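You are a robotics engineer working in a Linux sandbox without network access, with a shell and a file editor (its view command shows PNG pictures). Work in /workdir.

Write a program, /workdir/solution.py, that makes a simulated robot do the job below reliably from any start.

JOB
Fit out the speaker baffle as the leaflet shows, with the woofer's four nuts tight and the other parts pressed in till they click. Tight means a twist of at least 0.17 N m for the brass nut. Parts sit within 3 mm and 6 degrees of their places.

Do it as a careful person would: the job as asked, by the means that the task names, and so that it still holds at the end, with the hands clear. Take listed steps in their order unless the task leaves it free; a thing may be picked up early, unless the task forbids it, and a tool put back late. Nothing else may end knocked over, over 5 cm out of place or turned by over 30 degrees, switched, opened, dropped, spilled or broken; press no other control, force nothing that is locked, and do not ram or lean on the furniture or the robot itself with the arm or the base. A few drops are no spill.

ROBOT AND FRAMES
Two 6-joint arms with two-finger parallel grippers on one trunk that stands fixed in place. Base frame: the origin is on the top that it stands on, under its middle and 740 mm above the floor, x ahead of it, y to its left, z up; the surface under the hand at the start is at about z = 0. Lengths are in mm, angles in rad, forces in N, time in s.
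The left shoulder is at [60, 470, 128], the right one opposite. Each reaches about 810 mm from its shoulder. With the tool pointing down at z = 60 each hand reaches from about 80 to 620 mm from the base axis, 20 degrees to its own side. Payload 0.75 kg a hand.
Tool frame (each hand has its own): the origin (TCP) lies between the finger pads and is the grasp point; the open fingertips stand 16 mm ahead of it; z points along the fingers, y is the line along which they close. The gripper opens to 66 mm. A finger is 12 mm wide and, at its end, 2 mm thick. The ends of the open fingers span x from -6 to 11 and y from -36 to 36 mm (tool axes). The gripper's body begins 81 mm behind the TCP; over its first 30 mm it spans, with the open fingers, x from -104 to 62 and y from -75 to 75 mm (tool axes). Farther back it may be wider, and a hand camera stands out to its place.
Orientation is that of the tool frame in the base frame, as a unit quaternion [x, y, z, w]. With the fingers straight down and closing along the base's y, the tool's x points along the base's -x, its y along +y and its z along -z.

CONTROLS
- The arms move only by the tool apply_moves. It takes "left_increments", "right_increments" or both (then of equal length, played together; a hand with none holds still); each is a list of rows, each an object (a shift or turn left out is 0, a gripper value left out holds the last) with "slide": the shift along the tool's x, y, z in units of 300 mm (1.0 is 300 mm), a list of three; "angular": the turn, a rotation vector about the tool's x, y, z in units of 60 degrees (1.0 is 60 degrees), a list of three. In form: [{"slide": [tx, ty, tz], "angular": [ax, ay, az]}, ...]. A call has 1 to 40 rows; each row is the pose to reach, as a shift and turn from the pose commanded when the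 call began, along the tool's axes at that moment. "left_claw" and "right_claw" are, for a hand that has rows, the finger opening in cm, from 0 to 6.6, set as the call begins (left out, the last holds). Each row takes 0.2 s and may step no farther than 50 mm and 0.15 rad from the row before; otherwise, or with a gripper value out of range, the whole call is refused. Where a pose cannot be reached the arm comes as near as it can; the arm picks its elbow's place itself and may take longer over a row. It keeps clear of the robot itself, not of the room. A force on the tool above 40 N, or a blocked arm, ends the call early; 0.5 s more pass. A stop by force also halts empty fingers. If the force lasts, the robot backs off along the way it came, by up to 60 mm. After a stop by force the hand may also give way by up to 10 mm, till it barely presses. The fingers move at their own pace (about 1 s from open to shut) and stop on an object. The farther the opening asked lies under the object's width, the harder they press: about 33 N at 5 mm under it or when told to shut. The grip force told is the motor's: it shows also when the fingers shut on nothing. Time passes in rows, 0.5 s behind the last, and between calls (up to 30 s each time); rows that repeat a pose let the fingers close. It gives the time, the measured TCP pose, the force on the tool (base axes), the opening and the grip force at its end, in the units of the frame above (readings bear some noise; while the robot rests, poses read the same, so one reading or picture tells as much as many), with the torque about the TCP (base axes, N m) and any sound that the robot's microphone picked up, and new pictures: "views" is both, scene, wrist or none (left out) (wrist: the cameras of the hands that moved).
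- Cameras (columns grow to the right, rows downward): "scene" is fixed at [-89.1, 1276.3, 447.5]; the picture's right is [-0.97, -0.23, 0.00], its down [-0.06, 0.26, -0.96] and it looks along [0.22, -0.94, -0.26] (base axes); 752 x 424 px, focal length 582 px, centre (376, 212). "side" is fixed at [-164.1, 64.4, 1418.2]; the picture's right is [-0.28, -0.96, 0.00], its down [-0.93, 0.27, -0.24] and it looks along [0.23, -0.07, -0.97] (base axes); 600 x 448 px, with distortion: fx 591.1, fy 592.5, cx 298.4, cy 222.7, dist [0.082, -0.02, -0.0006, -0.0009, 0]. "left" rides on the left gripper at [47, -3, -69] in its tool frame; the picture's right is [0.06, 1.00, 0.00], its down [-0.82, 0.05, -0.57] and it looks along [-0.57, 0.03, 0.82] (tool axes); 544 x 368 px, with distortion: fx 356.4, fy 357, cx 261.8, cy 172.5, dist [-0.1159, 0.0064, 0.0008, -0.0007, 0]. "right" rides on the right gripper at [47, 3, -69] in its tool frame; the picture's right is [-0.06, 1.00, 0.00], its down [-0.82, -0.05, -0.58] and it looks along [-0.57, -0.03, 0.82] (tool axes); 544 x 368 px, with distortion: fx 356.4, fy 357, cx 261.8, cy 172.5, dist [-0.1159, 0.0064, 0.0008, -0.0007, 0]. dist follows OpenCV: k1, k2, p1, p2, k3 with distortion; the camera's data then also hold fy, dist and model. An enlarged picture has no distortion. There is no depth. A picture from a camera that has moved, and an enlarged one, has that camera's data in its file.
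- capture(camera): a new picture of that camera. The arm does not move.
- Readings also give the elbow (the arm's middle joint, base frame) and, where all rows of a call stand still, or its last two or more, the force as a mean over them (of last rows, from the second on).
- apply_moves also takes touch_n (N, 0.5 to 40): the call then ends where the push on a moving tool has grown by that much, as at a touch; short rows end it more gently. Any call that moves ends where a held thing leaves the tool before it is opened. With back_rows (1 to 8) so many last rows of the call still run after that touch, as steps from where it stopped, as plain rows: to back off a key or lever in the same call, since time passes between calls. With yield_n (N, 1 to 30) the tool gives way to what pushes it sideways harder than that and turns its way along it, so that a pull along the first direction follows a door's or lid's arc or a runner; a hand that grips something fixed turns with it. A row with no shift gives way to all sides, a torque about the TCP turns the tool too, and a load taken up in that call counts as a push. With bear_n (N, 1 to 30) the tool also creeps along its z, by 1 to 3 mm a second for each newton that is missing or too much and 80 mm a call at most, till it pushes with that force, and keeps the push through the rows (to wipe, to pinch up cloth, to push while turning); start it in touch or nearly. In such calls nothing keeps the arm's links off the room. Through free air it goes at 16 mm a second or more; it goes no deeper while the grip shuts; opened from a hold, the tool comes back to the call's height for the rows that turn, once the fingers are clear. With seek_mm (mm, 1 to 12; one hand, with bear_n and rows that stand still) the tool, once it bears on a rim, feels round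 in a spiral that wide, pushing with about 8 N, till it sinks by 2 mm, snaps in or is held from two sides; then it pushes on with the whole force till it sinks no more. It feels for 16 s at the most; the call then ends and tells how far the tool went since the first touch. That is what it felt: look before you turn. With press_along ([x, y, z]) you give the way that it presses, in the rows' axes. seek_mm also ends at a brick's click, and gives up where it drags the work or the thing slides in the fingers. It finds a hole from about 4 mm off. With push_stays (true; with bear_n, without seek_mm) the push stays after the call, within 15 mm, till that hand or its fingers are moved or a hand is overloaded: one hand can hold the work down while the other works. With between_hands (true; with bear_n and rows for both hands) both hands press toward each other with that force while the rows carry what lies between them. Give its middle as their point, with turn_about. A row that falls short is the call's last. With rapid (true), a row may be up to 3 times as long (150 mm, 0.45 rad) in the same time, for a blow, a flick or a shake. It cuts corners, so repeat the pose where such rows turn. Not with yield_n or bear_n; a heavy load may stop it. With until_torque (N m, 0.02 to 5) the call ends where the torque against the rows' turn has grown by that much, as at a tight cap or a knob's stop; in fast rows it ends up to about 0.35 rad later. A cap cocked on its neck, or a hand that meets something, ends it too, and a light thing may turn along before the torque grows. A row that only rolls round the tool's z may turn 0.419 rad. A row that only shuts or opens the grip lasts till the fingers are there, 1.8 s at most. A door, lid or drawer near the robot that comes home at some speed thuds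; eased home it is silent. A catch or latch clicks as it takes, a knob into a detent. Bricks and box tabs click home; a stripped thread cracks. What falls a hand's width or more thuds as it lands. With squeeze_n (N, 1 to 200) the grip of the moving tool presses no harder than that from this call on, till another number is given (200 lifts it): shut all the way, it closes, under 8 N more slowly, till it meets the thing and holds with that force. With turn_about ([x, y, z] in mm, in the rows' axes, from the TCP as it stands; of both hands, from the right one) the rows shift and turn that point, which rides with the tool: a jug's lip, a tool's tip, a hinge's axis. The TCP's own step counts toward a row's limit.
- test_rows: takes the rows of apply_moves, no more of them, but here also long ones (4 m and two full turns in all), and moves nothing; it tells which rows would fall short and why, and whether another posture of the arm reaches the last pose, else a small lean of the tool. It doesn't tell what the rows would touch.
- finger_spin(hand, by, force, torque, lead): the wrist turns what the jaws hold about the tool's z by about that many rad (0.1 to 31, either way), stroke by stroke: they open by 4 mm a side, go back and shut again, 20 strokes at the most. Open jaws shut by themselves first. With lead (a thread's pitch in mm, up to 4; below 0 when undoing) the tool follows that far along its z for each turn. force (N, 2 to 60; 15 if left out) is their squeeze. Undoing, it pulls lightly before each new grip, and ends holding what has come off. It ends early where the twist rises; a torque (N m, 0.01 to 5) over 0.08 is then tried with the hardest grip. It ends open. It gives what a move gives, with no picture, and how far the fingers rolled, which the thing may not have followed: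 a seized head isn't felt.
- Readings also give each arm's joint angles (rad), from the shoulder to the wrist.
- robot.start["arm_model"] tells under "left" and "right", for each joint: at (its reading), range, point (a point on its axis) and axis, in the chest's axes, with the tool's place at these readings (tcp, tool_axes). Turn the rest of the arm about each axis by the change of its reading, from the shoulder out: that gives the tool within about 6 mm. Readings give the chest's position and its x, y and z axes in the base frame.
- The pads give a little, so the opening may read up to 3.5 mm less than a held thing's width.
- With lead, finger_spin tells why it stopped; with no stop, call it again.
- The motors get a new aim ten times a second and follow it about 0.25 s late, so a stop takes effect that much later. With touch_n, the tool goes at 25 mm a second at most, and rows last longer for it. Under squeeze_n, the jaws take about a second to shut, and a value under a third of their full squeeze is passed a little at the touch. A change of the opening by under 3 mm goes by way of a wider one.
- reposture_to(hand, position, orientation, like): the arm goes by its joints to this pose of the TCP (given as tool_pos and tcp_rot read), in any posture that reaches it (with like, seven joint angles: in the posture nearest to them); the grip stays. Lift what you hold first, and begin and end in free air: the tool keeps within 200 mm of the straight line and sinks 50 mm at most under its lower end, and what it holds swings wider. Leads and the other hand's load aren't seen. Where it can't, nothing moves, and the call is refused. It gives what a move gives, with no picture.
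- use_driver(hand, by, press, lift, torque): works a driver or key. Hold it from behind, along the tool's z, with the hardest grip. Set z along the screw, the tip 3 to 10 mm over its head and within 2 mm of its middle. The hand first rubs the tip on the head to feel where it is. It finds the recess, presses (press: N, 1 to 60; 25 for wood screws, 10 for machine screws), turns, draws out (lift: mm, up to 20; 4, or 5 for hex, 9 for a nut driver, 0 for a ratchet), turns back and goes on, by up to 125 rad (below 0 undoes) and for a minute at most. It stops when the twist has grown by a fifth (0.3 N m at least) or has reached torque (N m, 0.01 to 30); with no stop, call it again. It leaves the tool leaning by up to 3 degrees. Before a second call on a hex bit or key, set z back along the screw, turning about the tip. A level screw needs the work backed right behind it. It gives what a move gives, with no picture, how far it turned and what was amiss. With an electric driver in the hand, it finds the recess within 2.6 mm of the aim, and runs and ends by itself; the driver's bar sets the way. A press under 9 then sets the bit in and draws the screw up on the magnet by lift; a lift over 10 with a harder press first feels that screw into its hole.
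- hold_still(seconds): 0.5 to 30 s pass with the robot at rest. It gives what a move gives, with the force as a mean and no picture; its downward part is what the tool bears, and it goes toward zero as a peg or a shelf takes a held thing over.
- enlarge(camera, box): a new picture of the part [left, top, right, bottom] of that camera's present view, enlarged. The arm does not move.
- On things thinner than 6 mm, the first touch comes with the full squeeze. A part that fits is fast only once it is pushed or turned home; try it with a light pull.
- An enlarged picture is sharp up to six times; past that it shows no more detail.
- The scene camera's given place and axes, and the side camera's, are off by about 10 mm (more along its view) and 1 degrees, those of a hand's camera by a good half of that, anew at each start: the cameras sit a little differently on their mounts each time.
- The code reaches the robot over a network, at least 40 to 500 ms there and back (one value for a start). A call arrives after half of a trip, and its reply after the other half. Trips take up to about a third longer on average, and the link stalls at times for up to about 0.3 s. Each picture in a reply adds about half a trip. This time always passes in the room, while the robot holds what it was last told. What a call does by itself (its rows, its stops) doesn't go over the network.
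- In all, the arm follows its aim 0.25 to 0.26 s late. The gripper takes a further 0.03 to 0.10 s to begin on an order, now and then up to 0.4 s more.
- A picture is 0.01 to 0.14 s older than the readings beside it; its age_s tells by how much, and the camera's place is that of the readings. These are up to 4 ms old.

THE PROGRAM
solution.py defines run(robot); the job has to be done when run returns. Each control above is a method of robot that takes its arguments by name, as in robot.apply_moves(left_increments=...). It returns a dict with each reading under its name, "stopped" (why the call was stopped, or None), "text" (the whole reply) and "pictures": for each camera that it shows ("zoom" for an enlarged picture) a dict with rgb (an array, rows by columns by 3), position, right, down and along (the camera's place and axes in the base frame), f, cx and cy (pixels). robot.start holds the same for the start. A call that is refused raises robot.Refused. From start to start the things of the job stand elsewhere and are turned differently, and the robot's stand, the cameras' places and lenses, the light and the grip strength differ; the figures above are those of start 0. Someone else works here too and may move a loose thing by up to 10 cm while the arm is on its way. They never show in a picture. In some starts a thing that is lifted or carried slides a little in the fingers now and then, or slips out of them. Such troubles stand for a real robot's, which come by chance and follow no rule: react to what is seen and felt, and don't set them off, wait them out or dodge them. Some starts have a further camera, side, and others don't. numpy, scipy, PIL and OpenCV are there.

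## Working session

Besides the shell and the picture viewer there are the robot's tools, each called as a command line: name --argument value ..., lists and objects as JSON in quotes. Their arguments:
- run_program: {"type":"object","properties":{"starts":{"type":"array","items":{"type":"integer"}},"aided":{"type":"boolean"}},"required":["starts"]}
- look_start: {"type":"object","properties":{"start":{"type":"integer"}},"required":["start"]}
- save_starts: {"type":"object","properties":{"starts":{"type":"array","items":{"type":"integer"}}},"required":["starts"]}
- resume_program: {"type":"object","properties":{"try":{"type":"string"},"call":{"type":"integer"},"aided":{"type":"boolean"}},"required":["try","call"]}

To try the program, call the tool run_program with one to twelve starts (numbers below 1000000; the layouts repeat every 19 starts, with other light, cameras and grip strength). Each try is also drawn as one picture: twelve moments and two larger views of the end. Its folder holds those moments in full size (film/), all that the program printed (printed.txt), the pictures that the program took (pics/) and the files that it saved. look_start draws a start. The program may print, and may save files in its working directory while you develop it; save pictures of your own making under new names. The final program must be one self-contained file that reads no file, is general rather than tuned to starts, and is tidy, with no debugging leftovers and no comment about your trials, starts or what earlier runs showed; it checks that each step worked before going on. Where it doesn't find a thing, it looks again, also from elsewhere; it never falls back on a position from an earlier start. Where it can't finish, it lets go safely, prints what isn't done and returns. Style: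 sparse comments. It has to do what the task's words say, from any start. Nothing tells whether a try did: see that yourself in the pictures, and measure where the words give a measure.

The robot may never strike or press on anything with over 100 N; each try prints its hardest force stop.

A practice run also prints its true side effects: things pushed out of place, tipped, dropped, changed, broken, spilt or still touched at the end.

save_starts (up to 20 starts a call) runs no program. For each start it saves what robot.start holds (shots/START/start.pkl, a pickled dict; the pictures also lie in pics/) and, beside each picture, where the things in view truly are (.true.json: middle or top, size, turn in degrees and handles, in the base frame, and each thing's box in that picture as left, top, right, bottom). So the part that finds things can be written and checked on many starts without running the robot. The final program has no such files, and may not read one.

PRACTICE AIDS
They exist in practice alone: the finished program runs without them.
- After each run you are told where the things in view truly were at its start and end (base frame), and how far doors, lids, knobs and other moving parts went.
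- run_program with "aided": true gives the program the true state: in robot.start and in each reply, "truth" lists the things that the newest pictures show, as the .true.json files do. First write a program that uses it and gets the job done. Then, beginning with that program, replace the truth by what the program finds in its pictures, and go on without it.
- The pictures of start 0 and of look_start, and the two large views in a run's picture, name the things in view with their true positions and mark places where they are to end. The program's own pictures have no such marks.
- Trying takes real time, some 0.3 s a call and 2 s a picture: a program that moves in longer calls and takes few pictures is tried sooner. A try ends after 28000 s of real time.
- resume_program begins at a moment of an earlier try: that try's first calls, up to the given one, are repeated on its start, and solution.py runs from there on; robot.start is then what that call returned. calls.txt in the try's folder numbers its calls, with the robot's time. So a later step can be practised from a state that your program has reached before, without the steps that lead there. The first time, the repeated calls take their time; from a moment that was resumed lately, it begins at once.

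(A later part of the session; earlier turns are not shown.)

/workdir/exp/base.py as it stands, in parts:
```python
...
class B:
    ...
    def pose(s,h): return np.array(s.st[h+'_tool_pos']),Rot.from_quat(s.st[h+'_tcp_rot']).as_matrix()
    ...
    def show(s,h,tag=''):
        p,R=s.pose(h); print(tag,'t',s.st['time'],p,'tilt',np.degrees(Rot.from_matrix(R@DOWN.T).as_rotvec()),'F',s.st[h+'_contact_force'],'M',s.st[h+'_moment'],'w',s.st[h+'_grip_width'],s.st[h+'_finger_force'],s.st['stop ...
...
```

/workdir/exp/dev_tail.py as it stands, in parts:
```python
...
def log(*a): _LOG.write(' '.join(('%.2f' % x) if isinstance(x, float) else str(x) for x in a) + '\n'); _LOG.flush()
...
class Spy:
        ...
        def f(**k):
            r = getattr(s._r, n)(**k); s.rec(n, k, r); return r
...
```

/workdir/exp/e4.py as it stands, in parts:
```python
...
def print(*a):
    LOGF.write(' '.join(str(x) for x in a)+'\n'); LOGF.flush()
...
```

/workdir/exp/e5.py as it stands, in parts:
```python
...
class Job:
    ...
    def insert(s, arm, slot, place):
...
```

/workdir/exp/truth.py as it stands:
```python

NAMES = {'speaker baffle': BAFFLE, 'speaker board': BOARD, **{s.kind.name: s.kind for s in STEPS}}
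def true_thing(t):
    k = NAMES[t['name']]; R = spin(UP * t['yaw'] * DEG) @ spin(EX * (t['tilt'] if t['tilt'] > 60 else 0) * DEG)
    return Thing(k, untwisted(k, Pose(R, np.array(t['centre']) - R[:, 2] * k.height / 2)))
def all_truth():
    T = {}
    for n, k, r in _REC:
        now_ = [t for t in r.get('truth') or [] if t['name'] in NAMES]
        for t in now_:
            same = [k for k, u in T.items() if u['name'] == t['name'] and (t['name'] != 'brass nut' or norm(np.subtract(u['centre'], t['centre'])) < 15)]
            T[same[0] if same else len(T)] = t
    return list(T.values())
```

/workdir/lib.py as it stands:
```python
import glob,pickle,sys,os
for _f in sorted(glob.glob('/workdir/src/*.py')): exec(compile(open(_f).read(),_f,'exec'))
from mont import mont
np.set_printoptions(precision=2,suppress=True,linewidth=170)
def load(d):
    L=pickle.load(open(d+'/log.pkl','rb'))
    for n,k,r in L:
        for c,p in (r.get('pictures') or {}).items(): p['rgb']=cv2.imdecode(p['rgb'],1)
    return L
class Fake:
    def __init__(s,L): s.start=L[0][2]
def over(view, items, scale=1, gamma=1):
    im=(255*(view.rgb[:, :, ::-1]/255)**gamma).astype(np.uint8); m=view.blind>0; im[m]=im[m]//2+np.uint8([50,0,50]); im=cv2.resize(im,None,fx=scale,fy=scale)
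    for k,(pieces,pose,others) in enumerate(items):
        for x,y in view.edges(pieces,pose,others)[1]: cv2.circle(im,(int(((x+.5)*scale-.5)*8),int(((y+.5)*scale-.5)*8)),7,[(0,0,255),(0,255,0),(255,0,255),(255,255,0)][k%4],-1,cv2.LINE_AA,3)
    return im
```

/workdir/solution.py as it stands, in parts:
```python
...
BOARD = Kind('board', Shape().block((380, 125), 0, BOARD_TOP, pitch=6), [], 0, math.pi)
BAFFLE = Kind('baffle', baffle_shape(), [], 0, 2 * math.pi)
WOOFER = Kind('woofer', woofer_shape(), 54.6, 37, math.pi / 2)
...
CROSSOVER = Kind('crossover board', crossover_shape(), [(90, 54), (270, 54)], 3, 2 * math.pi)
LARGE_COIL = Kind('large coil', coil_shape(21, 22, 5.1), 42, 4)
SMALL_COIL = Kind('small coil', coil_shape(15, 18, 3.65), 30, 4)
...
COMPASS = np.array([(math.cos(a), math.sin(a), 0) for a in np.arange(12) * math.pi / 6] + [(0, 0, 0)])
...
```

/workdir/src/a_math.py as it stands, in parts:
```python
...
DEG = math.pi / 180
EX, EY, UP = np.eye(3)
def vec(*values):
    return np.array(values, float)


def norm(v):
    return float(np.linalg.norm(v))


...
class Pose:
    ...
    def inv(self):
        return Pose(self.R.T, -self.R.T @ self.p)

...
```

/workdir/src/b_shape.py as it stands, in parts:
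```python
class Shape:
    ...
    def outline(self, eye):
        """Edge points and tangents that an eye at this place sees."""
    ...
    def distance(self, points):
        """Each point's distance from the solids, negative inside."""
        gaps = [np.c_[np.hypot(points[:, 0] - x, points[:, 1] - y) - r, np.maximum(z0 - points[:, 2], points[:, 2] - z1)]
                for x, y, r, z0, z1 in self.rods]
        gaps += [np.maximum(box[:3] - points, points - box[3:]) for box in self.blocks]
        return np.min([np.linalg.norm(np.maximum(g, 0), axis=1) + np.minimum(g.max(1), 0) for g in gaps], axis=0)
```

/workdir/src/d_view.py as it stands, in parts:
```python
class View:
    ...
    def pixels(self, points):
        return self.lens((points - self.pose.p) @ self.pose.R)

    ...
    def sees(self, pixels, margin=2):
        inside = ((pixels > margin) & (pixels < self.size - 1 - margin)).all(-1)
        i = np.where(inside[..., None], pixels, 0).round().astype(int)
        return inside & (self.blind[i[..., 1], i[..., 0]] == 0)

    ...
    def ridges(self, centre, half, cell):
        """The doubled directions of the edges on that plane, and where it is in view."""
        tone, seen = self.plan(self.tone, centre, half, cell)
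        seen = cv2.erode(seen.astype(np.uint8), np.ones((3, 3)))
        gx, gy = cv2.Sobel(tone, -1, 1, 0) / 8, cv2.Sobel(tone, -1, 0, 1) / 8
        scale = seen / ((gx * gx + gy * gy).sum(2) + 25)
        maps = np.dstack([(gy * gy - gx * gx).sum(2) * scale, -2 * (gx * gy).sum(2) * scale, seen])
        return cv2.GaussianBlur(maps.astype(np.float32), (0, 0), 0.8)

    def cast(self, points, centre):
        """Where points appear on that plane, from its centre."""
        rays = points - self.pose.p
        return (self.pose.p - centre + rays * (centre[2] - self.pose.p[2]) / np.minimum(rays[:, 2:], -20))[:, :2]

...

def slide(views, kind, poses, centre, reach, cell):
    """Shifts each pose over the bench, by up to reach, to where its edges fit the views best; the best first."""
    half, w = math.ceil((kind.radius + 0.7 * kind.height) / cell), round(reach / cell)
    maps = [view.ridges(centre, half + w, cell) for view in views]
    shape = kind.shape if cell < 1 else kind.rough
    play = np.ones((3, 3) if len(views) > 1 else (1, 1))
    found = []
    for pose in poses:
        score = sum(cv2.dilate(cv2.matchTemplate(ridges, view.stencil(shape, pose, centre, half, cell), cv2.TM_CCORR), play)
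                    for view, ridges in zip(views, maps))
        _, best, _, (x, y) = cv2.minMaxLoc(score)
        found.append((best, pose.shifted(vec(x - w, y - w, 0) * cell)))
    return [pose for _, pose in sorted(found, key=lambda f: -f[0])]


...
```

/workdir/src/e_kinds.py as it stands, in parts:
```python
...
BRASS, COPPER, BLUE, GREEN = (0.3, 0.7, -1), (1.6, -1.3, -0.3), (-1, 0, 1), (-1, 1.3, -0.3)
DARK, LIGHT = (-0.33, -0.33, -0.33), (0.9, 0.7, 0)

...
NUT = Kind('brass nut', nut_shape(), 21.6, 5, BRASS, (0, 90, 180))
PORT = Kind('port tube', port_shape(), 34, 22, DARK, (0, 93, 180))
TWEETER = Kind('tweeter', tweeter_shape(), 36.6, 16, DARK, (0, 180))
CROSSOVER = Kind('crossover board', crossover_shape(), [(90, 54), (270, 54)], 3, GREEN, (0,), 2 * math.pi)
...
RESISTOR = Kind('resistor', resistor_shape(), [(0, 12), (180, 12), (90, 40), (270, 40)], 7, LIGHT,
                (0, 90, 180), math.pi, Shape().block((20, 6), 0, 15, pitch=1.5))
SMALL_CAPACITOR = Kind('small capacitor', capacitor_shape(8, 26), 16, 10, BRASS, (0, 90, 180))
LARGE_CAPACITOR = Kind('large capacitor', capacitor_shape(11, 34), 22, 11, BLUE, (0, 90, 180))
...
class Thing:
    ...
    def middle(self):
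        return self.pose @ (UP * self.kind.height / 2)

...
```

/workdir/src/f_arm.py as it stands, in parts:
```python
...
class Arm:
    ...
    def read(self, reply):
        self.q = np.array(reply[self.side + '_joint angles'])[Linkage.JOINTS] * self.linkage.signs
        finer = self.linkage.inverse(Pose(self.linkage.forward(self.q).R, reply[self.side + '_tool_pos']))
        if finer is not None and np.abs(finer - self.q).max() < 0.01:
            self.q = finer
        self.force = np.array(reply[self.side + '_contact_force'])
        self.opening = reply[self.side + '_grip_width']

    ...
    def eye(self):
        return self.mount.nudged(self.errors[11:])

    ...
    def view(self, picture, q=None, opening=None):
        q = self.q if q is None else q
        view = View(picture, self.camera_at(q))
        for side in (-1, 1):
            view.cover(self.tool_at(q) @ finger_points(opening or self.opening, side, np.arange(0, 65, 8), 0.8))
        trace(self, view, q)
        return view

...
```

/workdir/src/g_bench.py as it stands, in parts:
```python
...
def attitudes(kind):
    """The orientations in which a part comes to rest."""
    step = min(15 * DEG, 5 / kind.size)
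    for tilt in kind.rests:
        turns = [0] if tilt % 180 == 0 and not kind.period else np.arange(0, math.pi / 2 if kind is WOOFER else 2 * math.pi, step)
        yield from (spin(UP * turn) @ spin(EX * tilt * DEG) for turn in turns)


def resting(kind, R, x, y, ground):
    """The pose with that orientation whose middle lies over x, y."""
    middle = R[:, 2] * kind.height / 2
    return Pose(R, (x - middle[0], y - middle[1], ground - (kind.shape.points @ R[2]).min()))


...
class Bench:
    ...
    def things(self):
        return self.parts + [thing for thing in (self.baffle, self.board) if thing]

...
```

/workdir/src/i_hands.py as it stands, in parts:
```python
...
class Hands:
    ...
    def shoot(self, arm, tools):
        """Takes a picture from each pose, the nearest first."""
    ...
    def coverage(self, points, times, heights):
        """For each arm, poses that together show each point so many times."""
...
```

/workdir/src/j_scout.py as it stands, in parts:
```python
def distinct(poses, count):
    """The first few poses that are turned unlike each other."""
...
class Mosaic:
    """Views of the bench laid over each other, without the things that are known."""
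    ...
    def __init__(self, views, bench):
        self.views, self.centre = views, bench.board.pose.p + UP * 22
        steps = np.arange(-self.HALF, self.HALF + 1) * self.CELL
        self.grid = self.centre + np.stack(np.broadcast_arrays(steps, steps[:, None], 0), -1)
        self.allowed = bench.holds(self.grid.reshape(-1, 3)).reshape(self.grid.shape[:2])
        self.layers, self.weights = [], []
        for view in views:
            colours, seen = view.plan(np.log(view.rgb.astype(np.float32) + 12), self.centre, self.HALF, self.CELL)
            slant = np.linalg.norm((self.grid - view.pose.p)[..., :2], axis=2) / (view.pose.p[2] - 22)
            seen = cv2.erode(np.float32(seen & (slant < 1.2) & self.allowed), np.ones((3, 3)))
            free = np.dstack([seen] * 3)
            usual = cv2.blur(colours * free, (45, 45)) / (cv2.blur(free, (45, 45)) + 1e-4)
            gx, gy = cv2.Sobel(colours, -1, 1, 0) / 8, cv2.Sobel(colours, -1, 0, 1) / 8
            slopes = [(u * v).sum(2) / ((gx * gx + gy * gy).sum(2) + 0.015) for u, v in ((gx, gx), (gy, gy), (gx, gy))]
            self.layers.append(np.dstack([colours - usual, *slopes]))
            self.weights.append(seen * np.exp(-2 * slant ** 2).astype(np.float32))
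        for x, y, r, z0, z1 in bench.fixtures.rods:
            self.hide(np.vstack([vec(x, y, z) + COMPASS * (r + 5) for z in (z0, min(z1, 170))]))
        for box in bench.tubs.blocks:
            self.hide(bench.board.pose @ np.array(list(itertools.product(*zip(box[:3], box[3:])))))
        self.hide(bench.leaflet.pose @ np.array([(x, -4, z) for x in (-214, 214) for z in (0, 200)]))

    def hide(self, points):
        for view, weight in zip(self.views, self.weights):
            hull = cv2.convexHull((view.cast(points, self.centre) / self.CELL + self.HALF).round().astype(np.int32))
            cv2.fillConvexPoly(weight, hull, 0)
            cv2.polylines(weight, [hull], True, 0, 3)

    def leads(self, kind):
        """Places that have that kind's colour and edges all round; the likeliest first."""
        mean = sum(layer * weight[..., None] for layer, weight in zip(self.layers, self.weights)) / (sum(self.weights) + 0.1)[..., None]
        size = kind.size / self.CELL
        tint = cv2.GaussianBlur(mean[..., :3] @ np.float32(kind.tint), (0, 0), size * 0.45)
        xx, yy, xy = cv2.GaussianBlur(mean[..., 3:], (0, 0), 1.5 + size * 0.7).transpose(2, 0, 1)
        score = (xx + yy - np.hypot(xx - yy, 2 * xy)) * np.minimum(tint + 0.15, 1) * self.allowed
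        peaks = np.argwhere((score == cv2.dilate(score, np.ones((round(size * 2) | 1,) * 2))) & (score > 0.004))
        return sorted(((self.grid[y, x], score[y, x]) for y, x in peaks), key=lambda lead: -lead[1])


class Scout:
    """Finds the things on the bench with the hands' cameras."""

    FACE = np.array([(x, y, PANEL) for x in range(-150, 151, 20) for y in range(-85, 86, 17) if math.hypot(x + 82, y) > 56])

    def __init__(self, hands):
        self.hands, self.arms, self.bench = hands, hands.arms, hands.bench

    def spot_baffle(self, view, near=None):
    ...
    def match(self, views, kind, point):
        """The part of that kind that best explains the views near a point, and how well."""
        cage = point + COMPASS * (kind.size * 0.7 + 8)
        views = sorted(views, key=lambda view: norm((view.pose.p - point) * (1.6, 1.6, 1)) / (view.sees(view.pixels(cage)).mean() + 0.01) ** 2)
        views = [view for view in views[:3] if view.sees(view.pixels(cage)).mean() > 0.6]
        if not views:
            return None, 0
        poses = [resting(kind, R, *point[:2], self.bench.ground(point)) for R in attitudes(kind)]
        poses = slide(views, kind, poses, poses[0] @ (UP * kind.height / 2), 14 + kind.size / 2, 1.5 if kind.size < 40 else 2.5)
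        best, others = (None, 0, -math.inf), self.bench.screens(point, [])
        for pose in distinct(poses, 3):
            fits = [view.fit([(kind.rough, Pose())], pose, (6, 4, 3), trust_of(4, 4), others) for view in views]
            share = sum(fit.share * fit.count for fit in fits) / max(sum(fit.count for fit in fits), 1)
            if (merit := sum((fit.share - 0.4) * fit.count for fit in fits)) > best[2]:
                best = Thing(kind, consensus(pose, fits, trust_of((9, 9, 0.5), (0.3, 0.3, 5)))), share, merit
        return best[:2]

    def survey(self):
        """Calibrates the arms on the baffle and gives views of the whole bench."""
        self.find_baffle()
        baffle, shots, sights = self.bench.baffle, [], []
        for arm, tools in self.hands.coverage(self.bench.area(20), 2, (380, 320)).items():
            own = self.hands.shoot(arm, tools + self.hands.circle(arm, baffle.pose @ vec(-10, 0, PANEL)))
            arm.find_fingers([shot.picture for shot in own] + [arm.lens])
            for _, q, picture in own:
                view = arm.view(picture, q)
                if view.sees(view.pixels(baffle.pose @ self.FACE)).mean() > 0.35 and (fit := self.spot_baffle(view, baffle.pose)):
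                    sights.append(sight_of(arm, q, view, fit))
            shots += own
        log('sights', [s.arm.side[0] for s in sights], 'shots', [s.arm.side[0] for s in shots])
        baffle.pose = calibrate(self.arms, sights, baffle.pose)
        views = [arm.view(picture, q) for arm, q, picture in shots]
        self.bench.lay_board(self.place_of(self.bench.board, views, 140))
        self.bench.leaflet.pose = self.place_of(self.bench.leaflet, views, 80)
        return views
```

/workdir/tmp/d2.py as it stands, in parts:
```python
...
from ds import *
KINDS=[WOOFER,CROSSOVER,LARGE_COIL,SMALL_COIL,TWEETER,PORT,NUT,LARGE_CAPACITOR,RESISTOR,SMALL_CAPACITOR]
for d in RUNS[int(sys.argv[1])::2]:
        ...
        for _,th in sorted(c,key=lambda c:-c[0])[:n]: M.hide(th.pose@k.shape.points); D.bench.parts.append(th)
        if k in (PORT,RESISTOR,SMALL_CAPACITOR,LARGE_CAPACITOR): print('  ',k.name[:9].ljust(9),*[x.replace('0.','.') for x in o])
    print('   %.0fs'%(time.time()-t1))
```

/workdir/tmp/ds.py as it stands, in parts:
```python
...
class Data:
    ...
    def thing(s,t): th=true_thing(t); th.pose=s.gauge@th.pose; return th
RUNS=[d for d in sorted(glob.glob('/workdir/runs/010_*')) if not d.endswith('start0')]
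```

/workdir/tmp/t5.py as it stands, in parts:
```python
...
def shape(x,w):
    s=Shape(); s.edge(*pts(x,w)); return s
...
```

```bash
cd /workdir && python3 - <<'E'
s=open('src/j_scout.py').read()
a=s.index("            slopes = [(u * v)"); b=s.index("            self.weights.append")
s=s[:a]+'''            scale = (gx * gx + gy * gy).sum(2) + 0.015
            self.layers.append(np.dstack([colours - usual, (gy * gy - gx * gx).sum(2) / scale, -2 * (gx * gy).sum(2) / scale]))
'''+s[b:]
a=s.index("    def leads(self, kind):"); b=s.index("class Scout:")
s=s[:a]+'''    def leads(self, kind):
        """Places that have that kind's colour and outline; the likeliest first."""
        mean = sum(layer * weight[..., None] for layer, weight in zip(self.layers, self.weights)) / (sum(self.weights) + 0.1)[..., None]
        size, ridges, score = kind.size / self.CELL, cv2.GaussianBlur(mean[..., 3:], (0, 0), 0.6), 0
        for R in attitudes(kind):
            stencil = stencil_of(kind.rough, resting(kind, R, 0, 0, 0), vec(1, 2, 3000), UP * 22, round(size * 1.3) + 2, self.CELL)
            score = np.maximum(score, sum(cv2.filter2D(ridges[..., i], -1, stencil[..., i]) for i in (0, 1)) / -stencil[..., 2].sum())
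        score *= np.clip(cv2.GaussianBlur(mean[..., :3] @ np.float32(kind.tint), (0, 0), size * 0.3) + 0.4, 0, 1) * self.allowed
        peaks = np.argwhere((score == cv2.dilate(score, np.ones((round(size * 2) | 1,) * 2))) & (score > 0.02))
        return sorted(((self.grid[y, x], score[y, x] * 0.15) for y, x in peaks), key=lambda lead: -lead[1])


'''+s[b:]
s=s.replace("view.cast(points, self.centre)","cast(points, view.pose.p, self.centre)")
open('src/j_scout.py','w').write(s)
s=open('src/d_view.py').read()
a=s.index("    def cast(self, points, centre):"); b=s.index("def slide(")
s=s[:a].rstrip()+'''


def cast(points, eye, centre):
    """Where points appear on the level plane through centre, from there."""
    rays = points - eye
    return (eye - centre + rays * (centre[2] - eye[2]) / np.minimum(rays[:, 2:], -20))[:, :2]


def stencil_of(shape, pose, eye, centre, half, cell):
    """The counterpart of a view's ridges for a model."""
    points, tangents = shape.outline(pose.inv() @ eye)
    a, b = cast(pose @ points, eye, centre), cast(pose @ (points + 0.01 * tangents), eye, centre)
    turn = 2 * np.arctan2(*(b - a).T[::-1])
    x, y = np.clip(np.round(a / cell).astype(int) + half, 0, 2 * half).T
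    stencil = np.zeros((2 * half + 1, 2 * half + 1, 3), np.float32)
    np.add.at(stencil, (y, x), np.c_[np.cos(turn), np.sin(turn), np.full(len(turn), -0.15)])
    return stencil


'''+s[b:]
s=s.replace("view.stencil(shape, pose, centre, half, cell)","stencil_of(shape, pose, view.pose.p, centre, half, cell)")
open('src/d_view.py','w').write(s)
s=open('src/e_kinds.py').read()
s=s.replace("DARK, LIGHT = (-0.33, -0.33, -0.33), (0.9, 0.7, 0)","DARK, GREY, LIGHT = (-0.33, -0.33, -0.33), (-0.13, -0.13, -0.13), (0.9, 0.7, 0)").replace("34, 22, DARK","34, 22, GREY").replace("36.6, 16, DARK","36.6, 16, GREY")
open('src/e_kinds.py','w').write(s)
s=open('tmp/d2.py').read()
s=s.replace("TWEETER,PORT,NUT,LARGE_CAPACITOR,RESISTOR,SMALL_CAPACITOR","TWEETER,NUT,LARGE_CAPACITOR,SMALL_CAPACITOR,RESISTOR,PORT").replace("if k in (PORT,","if k in (TWEETER,PORT,")
open('tmp/d2.py','w').write(s)
E
(python3 tmp/d2.py 0 > tmp/o0 2>&1 & python3 tmp/d2.py 1 > tmp/o1 2>&1; wait); cat tmp/o0 tmp/o1
```

```text
_start1
   tweeter   [.71/.197 e0 t0/0] .30/.138ptu .11/.118bnu .17/.107bnu .18/.094lca
   large cap [.66/.264 e1 t0/0] .35/.145 .47/.133rre .44/.131rre .26/.114
   small cap [.50/.304 e1 t0/0] .55/.221rre .36/.158 .25/.138ptu .21/.134
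   resistor  .70/.188 .51/.168 .51/.155 .55/.154 .32/.136
   port tube [.57/.188 e0 t0/0] .36/.111 .26/.107 .46/.102 .28/.101
   35s
start11
   tweeter   [.75/.205 e0 t0/0] .31/.191ptu .16/.106bnu .17/.103sca .21/.097bnu
   large cap [.70/.214 e0 t0/0] .20/.140 .35/.130 .31/.124 .37/.123
   small cap [.46/.424 e1 t90/90] .40/.172 .42/.164 .35/.154rre .27/.120
   resistor  .68/.240 [.76/.228 e0 t179/0] .51/.180 .44/.177 .38/.139
   port tube [.65/.138 e0 t0/0] .27/.123 .40/.110 .39/.104 .35/.099
   34s
start15
   tweeter   [.52/.349 e1 t179/0] .41/.188ptu .21/.113lca .13/.101bnu .13/.097
   large cap [.66/.220 e1 t0/0] .34/.141ptu .27/.138 .20/.132 .39/.129rre
   small cap [.50/.456 e0 t90/90] .40/.155rre .38/.152 .32/.145ptu .32/.119ptu
   resistor  .76/.177 [.76/.162 e0 t0/0] .59/.156wwo .27/.144ptu .43/.113
   port tube [.58/.254 e0 t0/0] .33/.114rre .28/.113 .35/.092 .28/.088
   33s
start18
   tweeter   [.75/.200 e2 t0/0] .16/.125lca .19/.103ptu .17/.101bnu .17/.094bnu
   large cap [.53/.252 e2 t0/0] [.53/.251 e1 t0/0] .36/.148 .29/.143ptu .37/.117
   small cap [.60/.342 e0 t0/0] .40/.192 .33/.167ptu .33/.144 .43/.138rre
   resistor  [.81/.393 e0 t0/0] .64/.199 .42/.134 .59/.128 .44/.113
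   port tube .32/.150ptu .30/.141ttw .28/.106 .27/.102 .31/.101
   42s
_start5
   tweeter   [.74/.227 e0 t0/0] .16/.123bnu .17/.110ptu .23/.103lca .18/.078ptu
   large cap [.59/.260 e0 t0/0] .37/.176rre .31/.166 .32/.156rre .30/.145ptu
   small cap [.50/.239 e1 t0/0] .39/.171rre .31/.161ptu .32/.112 .14/.108
   resistor  [.76/.349 e0 t179/0] .47/.139 .22/.135 .44/.126 .51/.126
   port tube [.51/.146 e0 t93/94] .28/.140 .32/.118 .20/.090 .34/.088
   38s
_start9
   tweeter   [.62/.171 e1 t0/0] .28/.148ptu .13/.115bnu .14/.103bnu .15/.074lca
   large cap [.55/.290 e1 t0/0] .31/.141rre .26/.133 .38/.117 .36/.113
   small cap [.55/.257 e1 t179/0] .44/.195rre .41/.133 .32/.123 .31/.116
   resistor  [.79/.410 e1 t0/0] .45/.144 .59/.139 .69/.129 .46/.125
   port tube [.46/.180 e1 t0/0] .24/.087 .36/.087 .21/.083 .26/.082
   41s
start10
   tweeter   [.62/.200 e0 t0/0] .24/.149ptu .16/.099lca .13/.090bnu .09/.083bnu
   large cap [.46/.217 e0 t0/0] .20/.128 .34/.123 [.48/.121 e1 t0/0] .15/.120
   small cap [.43/.264 e2 t179/0] .38/.200rre .40/.153 .41/.137 .30/.118
   resistor  [.78/.322 e1 t177/0] .62/.168 .39/.148 .39/.133 .49/.123
   port tube [.50/.141 e0 t0/0] .37/.115 .35/.105 .40/.100 .46/.098
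   34s
start14
   tweeter   .29/.215ptu [.72/.212 e0 t0/0] .17/.111bnu .13/.109bnu .18/.102bnu
   large cap [.56/.239 e0 t0/0] .43/.131 .42/.125 .41/.123 .41/.123
   small cap .47/.202rre [.51/.200 e2 t179/0] .41/.175 .45/.173 .41/.172
   resistor  [.69/.286 e0 t89/0] .69/.259 .37/.147 .59/.143 .45/.141
   port tube [.55/.176 e1 t0/0] .38/.126 .37/.125 .43/.103 .35/.097
   32s
start16
   tweeter   [.62/.280 e1 t4/0] .28/.211ptu .23/.144lca .13/.105bnu .14/.089
   large cap [.44/.494 e8 t89/90] .36/.155rre .37/.136rre .38/.135 .16/.130
   small cap [.58/.235 e0 t179/0] .45/.178 .38/.160 .51/.154rre .48/.147
   resistor  [.81/.331 e0 t179/0] .65/.243 .50/.156 .52/.141 .45/.136
   port tube [.60/.177 e0 t0/0] .32/.120bnu .30/.107 .41/.106 .35/.103
   33s
_start2
   tweeter   [.74/.228 e0 t0/0] .27/.142ptu .26/.124ptu .23/.105lca .16/.097bnu
   large cap [.52/.410 e0 t89/90] .32/.140rre .44/.138 .32/.113 .30/.112
   small cap [.47/.247 e14 t178/0] .34/.140 .43/.138rre .39/.129 .48/.128
   resistor  [.83/.212 e0 t90/90] .65/.194 .43/.149 .51/.134 .43/.133
   port tube .24/.163 .39/.102 .40/.102 .21/.100wwo .29/.098
   37s
_start7
   tweeter   [.70/.207 e1 t0/0] .15/.115bnu .21/.110bnu .14/.104 .18/.098bnu
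   large cap [.52/.204 e1 t0/0] .25/.165ptu .12/.128 .35/.128rre .31/.123rre
   small cap [.52/.241 e0 t0/0] .45/.164 .17/.154ptu .45/.142 .43/.132
   resistor  [.78/.324 e0 t0/0] .70/.190 .75/.189 .42/.120 .40/.116
   port tube [.46/.138 e0 t92/92] .18/.131 .37/.103 .38/.098 .48/.096
   37s
```

```bash
cd /workdir && cat > tmp/d6.py <<'E'
import sys; sys.path.insert(0,'/workdir/tmp')
from ds import *
rows=[]
for n,k in (('18',PORT),('2',PORT),('2',SMALL_CAPACITOR),('1',RESISTOR)):
    D=Data([r for r in RUNS if r.split('start')[1]==n][0]); th=next(D.thing(t) for t in D.T if NAMES[t['name']] is k); point=th.middle
    m,sh=D.scout.match(D.views,k,point); print(n,k.name,point,sh,m.middle-point,m.pose.tilt/DEG)
    cage = point + COMPASS * (k.size * 0.7 + 8)
    views = sorted(D.views, key=lambda view: norm((view.pose.p - point) * (1.6, 1.6, 1)) / (view.sees(view.pixels(cage)).mean() + 0.01) ** 2)
    r=[]
    for v in views[:5]:
        im=over(v,[([(k.rough,Pose())],m.pose,())] if len(r)<3 else [],3); x,y=(v.pixels(point)*3).astype(int); im=cv2.copyMakeBorder(im,300,300,300,300,0); r.append(im[y+150:y+450,x+150:x+450])
    rows.append(np.hstack(r))
cv2.imwrite('/workdir/tmp/m.png',np.vstack(rows))
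E
python3 tmp/d6.py
```

```text
18 port tube [ 174.54 -230.94   18.  ] 0.4881523028674505 [ 1.11  0.43 -2.07] 93.88834920816161
2 port tube [ 325.17 -324.29   42.  ] 0.6277026111328549 [-0.2   0.4   2.04] 0.25994386327791147
2 small capacitor [  19.99 -308.38   13.  ] 0.47782262237230205 [14.69 -3.   -2.11] 178.70165009923252Traceback (most recent call last):
  File "/workdir/tmp/d6.py", line 12, in <module>
    rows.append(np.hstack(r))
                ~~~~~~~~~^^^
    return _nx.concatenate(arrs, 1, dtype=dtype, casting=casting)
           ~~~~~~~~~~~~~~~^^^^^^^^^^^^^^^^^^^^^^^^^^^^^^^^^^^^^^^
ValueError: all the input array dimensions except for the concatenation axis must match exactly, but along dimension 0, the array at index 0 has size 300 and the array at index 4 has size 0
```

View /workdir/tmp/m.png

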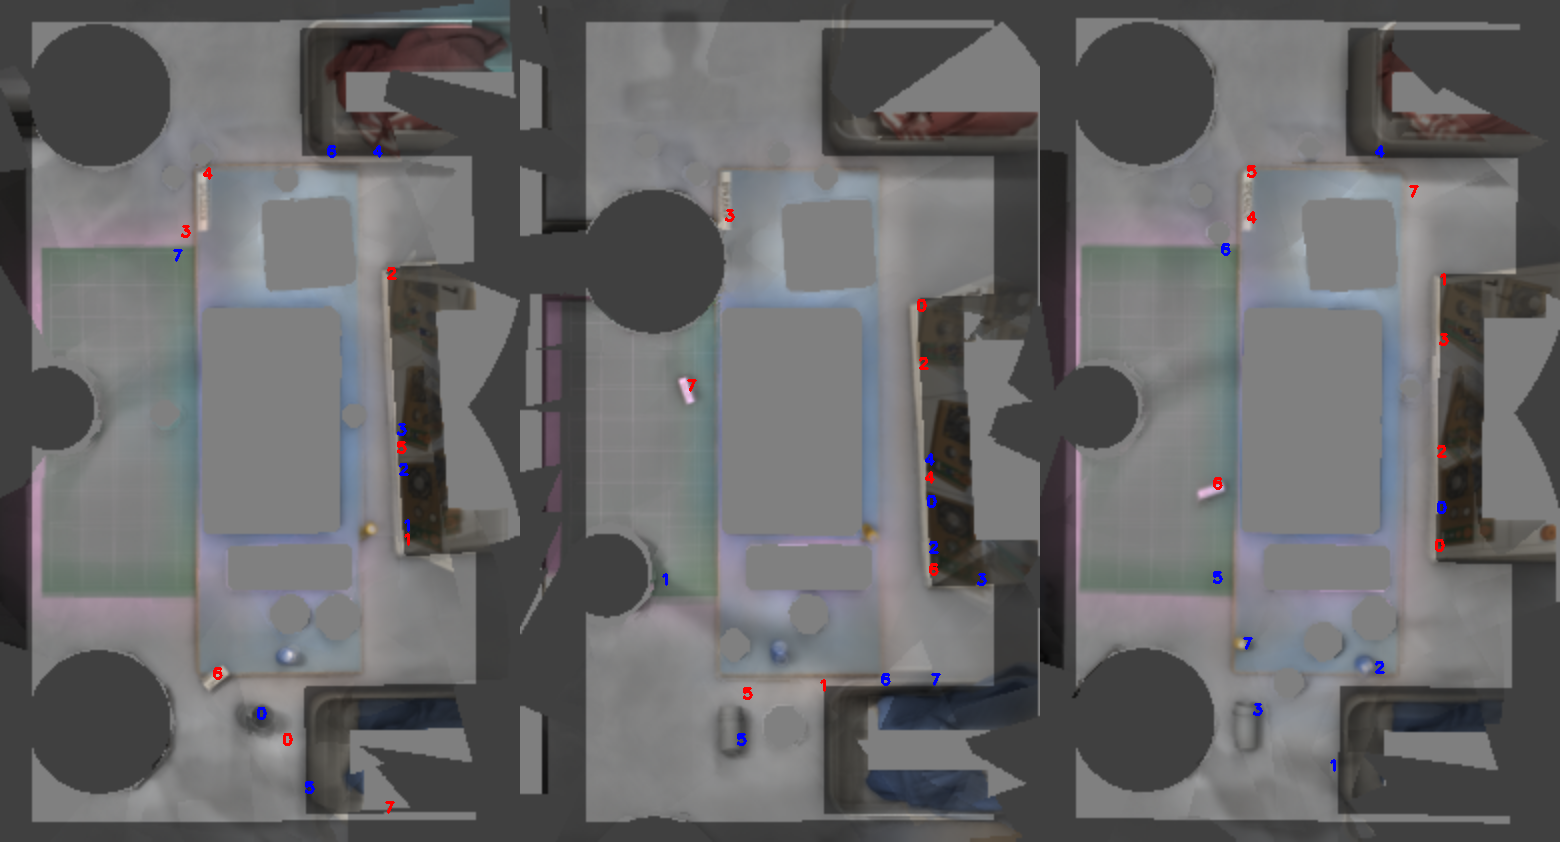

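```bash
cd /workdir && python3 - <<'E'
s=open('src/j_scout.py').read()
s=s.replace("np.ones((round(size * 2) | 1,) * 2))) & (score > 0.02))","np.ones((round(size + 5) | 1,) * 2))) & (score > 0.02))")
s=s.replace("14 + kind.size / 2, 1.5 if","min(6 + kind.size * 1.2, 46), 1.5 if")
s=s.replace("""    def survey(self):""",'''    def missing(self):
        wanted = [slot.kind for slot in STEPS]
        for part in self.bench.parts:
            wanted.remove(part.kind)
        return wanted

    def identify(self, views, kinds, doubt=0.0):
        """Adds the parts of these kinds that the views show."""
        bench, mosaic = self.bench, Mosaic(views, self.bench)
        for thing in bench.parts + [bench.baffle]:
            mosaic.hide(thing.pose @ thing.kind.shape.points)
        for kind in [kind for kind in self.PLAINEST_FIRST if kind in kinds]:
            found = []
            for point, score in mosaic.leads(kind)[:kinds.count(kind) + (2 if kind.size > 40 else 6 if kind is PORT else 4)]:
                part, share = self.match(views, kind, point)
                if part and share > 0.38:
                    x, y, _ = bench.board.pose.inv() @ part.middle
                    on_label = x < -290 and abs(y + 113) < 9
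                    misled = sum(other is kind and norm(place - part.middle) < 20 for other, place in self.false_leads)
                    found.append((share + 1.5 * score - 0.2 * (on_label and kind is RESISTOR) - 0.25 * misled, part))
            log(' candidates', kind.name, [(round(m, 2), p.middle.round().tolist(), round(p.pose.tilt / DEG)) for m, p in sorted(found, key=lambda f: -f[0])][:kinds.count(kind) + 2])
            for merit, part in sorted(found, key=lambda f: -f[0]):
                apart = all(other.kind.shape.distance(other.pose.inv() @ part.middle[None])[0] > 3 for other in bench.things)
                if merit > 0.6 + doubt and apart and kind in self.missing():
                    bench.parts.append(part)
                    mosaic.hide(part.pose @ kind.shape.points)

    def sweep(self, points, heights):
        poses = self.hands.coverage(points, 2, heights)
        arms = sorted(self.arms, key=lambda arm: arm not in self.hands.out)
        return [arm.view(picture, q) for arm in arms for _, q, picture in self.hands.shoot(arm, poses[arm])]

    def find_again(self, part):
        """Forgets a part that is not where it should be, and looks around that place."""
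        self.bench.parts.remove(part)
        self.false_leads.append((part.kind, part.middle))
        area = self.bench.area(14)
        near = area[np.linalg.norm((area - part.middle)[:, :2], axis=1) < 125]
        if len(near) and (views := self.sweep(near, (300, 340))):
            self.identify(views, [part.kind], 0.1)

    def find_rest(self, heights):
        """Looks over the whole bench anew."""
        views = self.sweep(self.bench.area(20), heights)
        self.bench.parts = self.bench.fitted
        self.identify(views, self.missing())

    def survey(self):''')
s=s.replace('''    def __init__(self, hands):
        self.hands, self.arms, self.bench = hands, hands.arms, hands.bench
''','''    PLAINEST_FIRST = (WOOFER, CROSSOVER, LARGE_COIL, SMALL_COIL, TWEETER, NUT, LARGE_CAPACITOR, RESISTOR, SMALL_CAPACITOR, PORT)

    def __init__(self, hands):
        self.hands, self.arms, self.bench, self.false_leads = hands, hands.arms, hands.bench, []
''').replace("> 56])\n\n    PLAIN","> 56])\n    PLAIN")
s=s.replace('''"""Calibrates the arms on the baffle and gives views of the whole bench."""''','''"""Calibrates the arms on the baffle and finds the things."""''').replace("        return views\n","        self.identify(views, self.missing())\n")
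open('src/j_scout.py','w').write(s)
E
cat > tmp/d2.py <<'E'
import sys; sys.path.insert(0,'/workdir/tmp')
from ds import *
for d in RUNS[int(sys.argv[1])::2]:
    D=Data(d); t1=time.time(); TH=[D.thing(t) for t in D.T if NAMES[t['name']] in Scout.PLAINEST_FIRST]; LL=[]
    lib.log=lambda *a:LL.append(a); D.scout.identify(D.views,D.scout.missing()); o=[]
    for p in D.bench.parts:
        e=min([norm((t.middle-p.middle)[:2]) for t in TH if t.kind is p.kind] or [999])
        if e>6: o.append((p.kind.name,round(e),[l[2] for l in LL if l[1]==p.kind.name]))
    print(d[-7:],'%.0fs'%(time.time()-t1),'missing',[k.name for k in D.scout.missing()],o,[(l[1][:3]+l[1].split()[-1][:3],[float(x[0]) for x in l[2]][-3:][:2]) for l in LL[4:]])
E
(python3 tmp/d2.py 0 > tmp/o0 2>&1 & python3 tmp/d2.py 1 > tmp/o1 2>&1; wait); cat tmp/o0 tmp/o1
```

```text
_start1 50s missing [] [] [('twetwe', [1.01]), ('branut', [0.96, 0.76]), ('larcap', [1.05, 0.67]), ('resres', [1.41, 0.79]), ('smacap', [0.95]), ('portub', [0.85, 0.6])]
start11 46s missing [] [] [('twetwe', [1.06]), ('branut', [1.61, 0.82]), ('larcap', [1.02, 0.59]), ('resres', [1.1, 0.84]), ('smacap', [1.09, 0.67]), ('portub', [0.85, 0.59])]
start15 47s missing [] [] [('twetwe', [1.05, 0.69]), ('branut', [1.3, 1.18]), ('larcap', [0.99, 0.59]), ('resres', [1.0, 0.83]), ('smacap', [1.18, 0.61]), ('portub', [0.96, 0.56])]
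start18 53s missing ['port tube'] [] [('twetwe', [1.05]), ('branut', [1.45, 0.82]), ('larcap', [0.91, 0.91]), ('resres', [1.4, 0.81]), ('smacap', [1.11, 0.69]), ('portub', [])]
_start5 56s missing ['port tube'] [] [('twetwe', [1.08]), ('branut', [1.06, 0.83]), ('larcap', [0.98]), ('resres', [1.29, 0.7]), ('smacap', [0.86]), ('portub', [])]
_start9 51s missing [] [] [('twetwe', [0.87]), ('branut', [1.43, 0.91]), ('larcap', [0.99]), ('resres', [1.41, 0.75]), ('smacap', [0.93, 0.61]), ('portub', [0.73])]
start10 56s missing [] [] [('twetwe', [0.92]), ('branut', [1.61, 0.97]), ('larcap', [0.79, 0.65]), ('resres', [1.26, 0.77]), ('smacap', [0.83, 0.63]), ('portub', [0.71, 0.61])]
start14 41s missing [] [] [('twetwe', [1.03]), ('branut', [1.66, 0.82]), ('larcap', [0.92, 0.63]), ('resres', [1.12, 0.87]), ('smacap', [0.81, 0.71]), ('portub', [0.81, 0.6])]
start16 47s missing [] [('large capacitor', 9, [[(np.float64(1.18), [274.0, -231.0, 14.0], 90)]])] [('twetwe', [1.04]), ('branut', [1.43, 0.92]), ('larcap', [1.18]), ('resres', [1.31, 0.82]), ('smacap', [0.93, 0.72]), ('portub', [0.87, 0.54])]
_start2 50s missing [] [('small capacitor', 15, [[(np.float64(0.84), [35.0, -311.0, 11.0], 179), (np.float64(0.67), [172.0, 397.0, 11.0], 90), (np.float64(0.58), [167.0, 322.0, 12.0], 180)]])] [('twetwe', [1.08]), ('branut', [1.22, 0.79]), ('larcap', [1.14, 0.65]), ('resres', [1.15, 0.75]), ('smacap', [0.84, 0.67]), ('portub', [0.9, 0.81])]
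_start7 56s missing [] [] [('twetwe', [1.01]), ('branut', [1.25, 0.75]), ('larcap', [0.82]), ('resres', [1.27, 0.83]), ('smacap', [0.88, 0.7]), ('portub', [0.67, 0.65])]
```

```bash
cd /workdir && cat > tmp/d6.py <<'E'
import sys; sys.path.insert(0,'/workdir/tmp')
from ds import *
rows=[]
for n,k in (('18',PORT),('5',PORT),('7',PORT)):
    D=Data([r for r in RUNS if r.split('start')[1]==n][0]); th=next(D.thing(t) for t in D.T if NAMES[t['name']] is k); point=th.middle
    M=Mosaic(D.views,D.bench); D.bench.parts=[D.thing(t) for t in D.T if NAMES[t['name']] not in (PORT,BAFFLE,BOARD)]
    for t in D.bench.parts+[D.bench.baffle]: M.hide(t.pose@t.kind.shape.points)
    for p,sc in [(point,0)]+M.leads(k)[:6]:
        m,sh=D.scout.match(D.views,k,p); print(n,(p-point)[:2].round(),round(sc,2),round(sh,2),m and ((m.middle-point).round(),round(m.pose.tilt/DEG)))
    m,sh=D.scout.match(D.views,k,point)
    cage = point + COMPASS * (k.size * 0.7 + 8)
    views = sorted(D.views, key=lambda view: norm((view.pose.p - point) * (1.6, 1.6, 1)) / (view.sees(view.pixels(cage)).mean() + 0.01) ** 2)
    r=[]
    for v in views[:4]:
        im=over(v,[([(k.rough,Pose())],m.pose,())] if len(r)<3 else [],3); r.append(cv2.getRectSubPix(im,(380,380),tuple(v.pixels(point)*3)))
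    rows.append(np.hstack(r))
cv2.imwrite('/workdir/tmp/m.png',np.vstack(rows))
E
python3 tmp/d6.py
```

```text
18 [0. 0.] 0 0.49 (array([ 1.,  0., -2.]), 94)
18 [-4. -9.] 0.15 0.32 (array([  2., -18.,  -1.]), 92)
18 [44. -9.] 0.14 0.36 (array([79.,  7., 15.]), 2)
18 [-91. 216.] 0.11 0.28 (array([-93., 216.,   2.]), 94)
18 [ 17. 795.] 0.1 0.23 (array([-25., 809.,   7.]), 94)
18 [-31. 774.] 0.1 0.3 (array([-36., 799.,  -3.]), 92)
18 [-31. 816.] 0.1 0.34 (array([ 13., 821.,   7.]), 93)
5 [0. 0.] 0 0.3 (array([ 26., -44.,  -2.]), 93)
5 [-6.  8.] 0.15 0.31 (array([-3., 11.,  1.]), 92)
5 [ 12. -40.] 0.14 0.28 (array([ 23., -62.,  -1.]), 92)
5 [-72. 158.] 0.12 0.32 (array([-75., 169.,  -5.]), 94)
5 [-120.  164.] 0.1 0.22 (array([-159.,  196.,    1.]), 92)
5 [  81. -172.] 0.09 0.2 (array([  36., -141.,   -0.]), 92)
5 [-42. 272.] 0.09 0.24 (array([-29., 312.,  -5.]), 94)
7 [0. 0.] 0 0.46 (array([ 0., -1.,  1.]), 93)
7 [-7. -5.] 0.14 0.46 (array([ 0., -1.,  1.]), 93)
7 [ 44. -11.] 0.13 0.45 (array([ 1., -0.,  1.]), 93)
7 [-214.  685.] 0.1 0.37 (array([-220.,  692.,   -5.]), 93)
7 [ 29. 811.] 0.1 0.38 (array([ 26., 814.,  15.]), 92)
7 [-25. 793.] 0.1 0.47 (array([-23., 767.,  -4.]), 93)
7 [ 26. 769.] 0.1 0.35 (array([ 26., 810.,  13.]), 91)
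```

View /workdir/tmp/m.png

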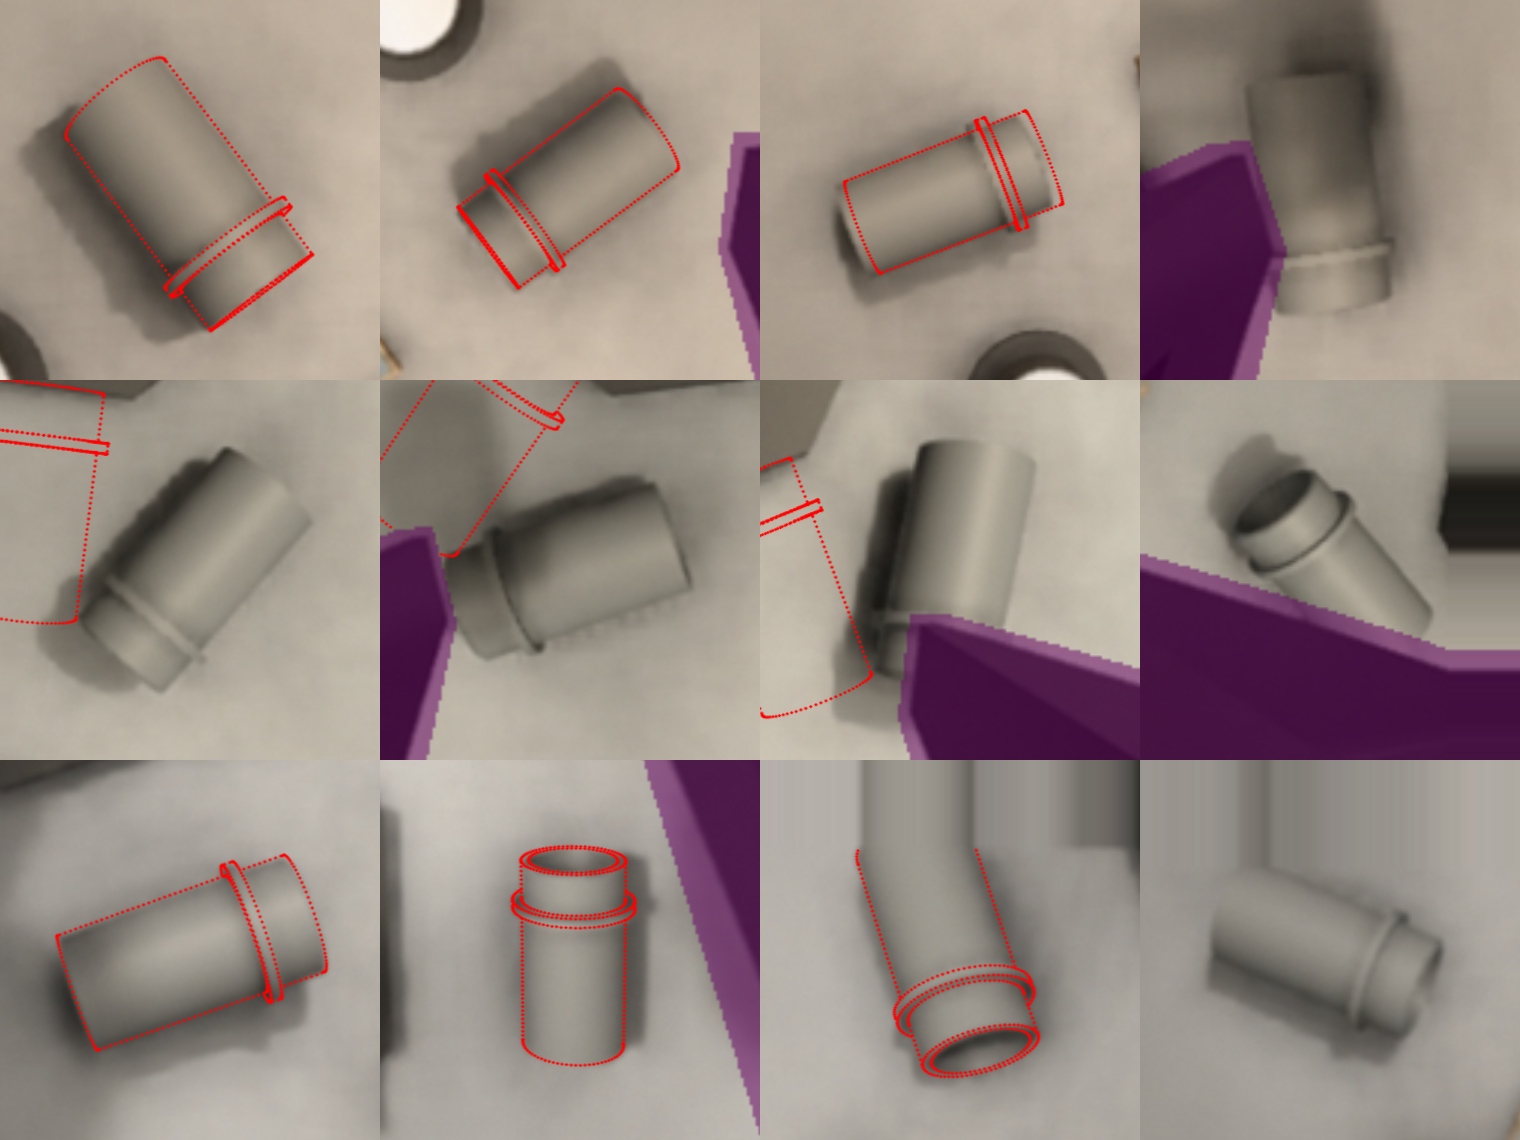

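```bash
cd /workdir && cat > tmp/d7.py <<'E'
import sys; sys.path.insert(0,'/workdir/tmp')
from ds import *
src=open('/workdir/src/d_view.py').read(); src2=open('/workdir/src/j_scout.py').read()
DS=[]
for n in ('18','5','7','2','9','10'):
    D=Data([r for r in RUNS if r.split('start')[1]==n][0]); D.L=None; D.close=None; th=next(D.thing(t) for t in D.T if NAMES[t['name']] is PORT)
    D.views=[v for v in D.views if v.sees(v.pixels(th.middle),-30)if True] if 0 else D.views
    D.bench.parts=[D.thing(t) for t in D.T if NAMES[t['name']] not in (PORT,BAFFLE,BOARD)]; DS.append((D,th))
def test(tag,reps):
    a,b=src,src2
    for x,y in reps: assert x in a+b,x; a=a.replace(x,y); b=b.replace(x,y)
    g=dict(lib.__dict__); exec(a,g); exec(b,g); o=[]; t0=time.time()
    for D,th in DS:
        for v in D.views: v.__class__=g['View']
        S=g['Scout'](D.scout.hands); r=''
        for off in ((0,0,0),(-4,-9,0),(-6,8,0),(12,5,0)):
            m,sh=S.match(D.views,PORT,th.middle+off); r+='%d'%min(sh*10,9) if norm(m.middle-th.middle)<5 and abs(m.pose.tilt-th.pose.tilt)<.5 else 'f' if norm(m.middle-th.middle)<5 else '.'
        o.append(r)
    print(tag,*o,'%.0fs'%(time.time()-t0),flush=True)
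R=("min(6 + kind.size * 1.2, 46)","14 + kind.size / 2")
if sys.argv[1]=='0':
    test('base',[R]); test('soft10',[R,(".sum(2) + 25)",".sum(2) + 10)")]); test('soft4',[R,(".sum(2) + 25)",".sum(2) + 4)")]); test('soft4 big',[(".sum(2) + 25)",".sum(2) + 4)")])
else:
    test('d6',[R,("distinct(poses, 3)","distinct(poses, 6)")]); test('noplay',[R,("(3, 3) if len(views) > 1 else (1, 1)","(1, 1)")]); test('soft8 d6',[R,(".sum(2) + 25)",".sum(2) + 8)"),("distinct(poses, 3)","distinct(poses, 6)")]); test('soft8 pen',[R,(".sum(2) + 25)",".sum(2) + 8)"),("-0.15)","-0.05)")])
E
(python3 tmp/d7.py 0 > tmp/o0 2>&1 & python3 tmp/d7.py 1 > tmp/o1 2>&1; wait); cat tmp/o0 tmp/o1
```

```text
base 4... ..5. 4444 6666 4444 4444 26s
soft10 4..2 ..5. 4444 6666 4444 4444 22s
soft4 .... .... 4444 6666 4444 4444 22s
soft4 big .... .... 4444 6666 4444 4444 25s
d6 4444 5554 4444 6666 4444 4444 33s
noplay 2.22 ..5. 4444 6666 4444 4444 21s
soft8 d6 44.4 5554 4444 6666 4444 4444 29s
soft8 pen 42.2 ...4 4444 6666 4444 4444 24s
```

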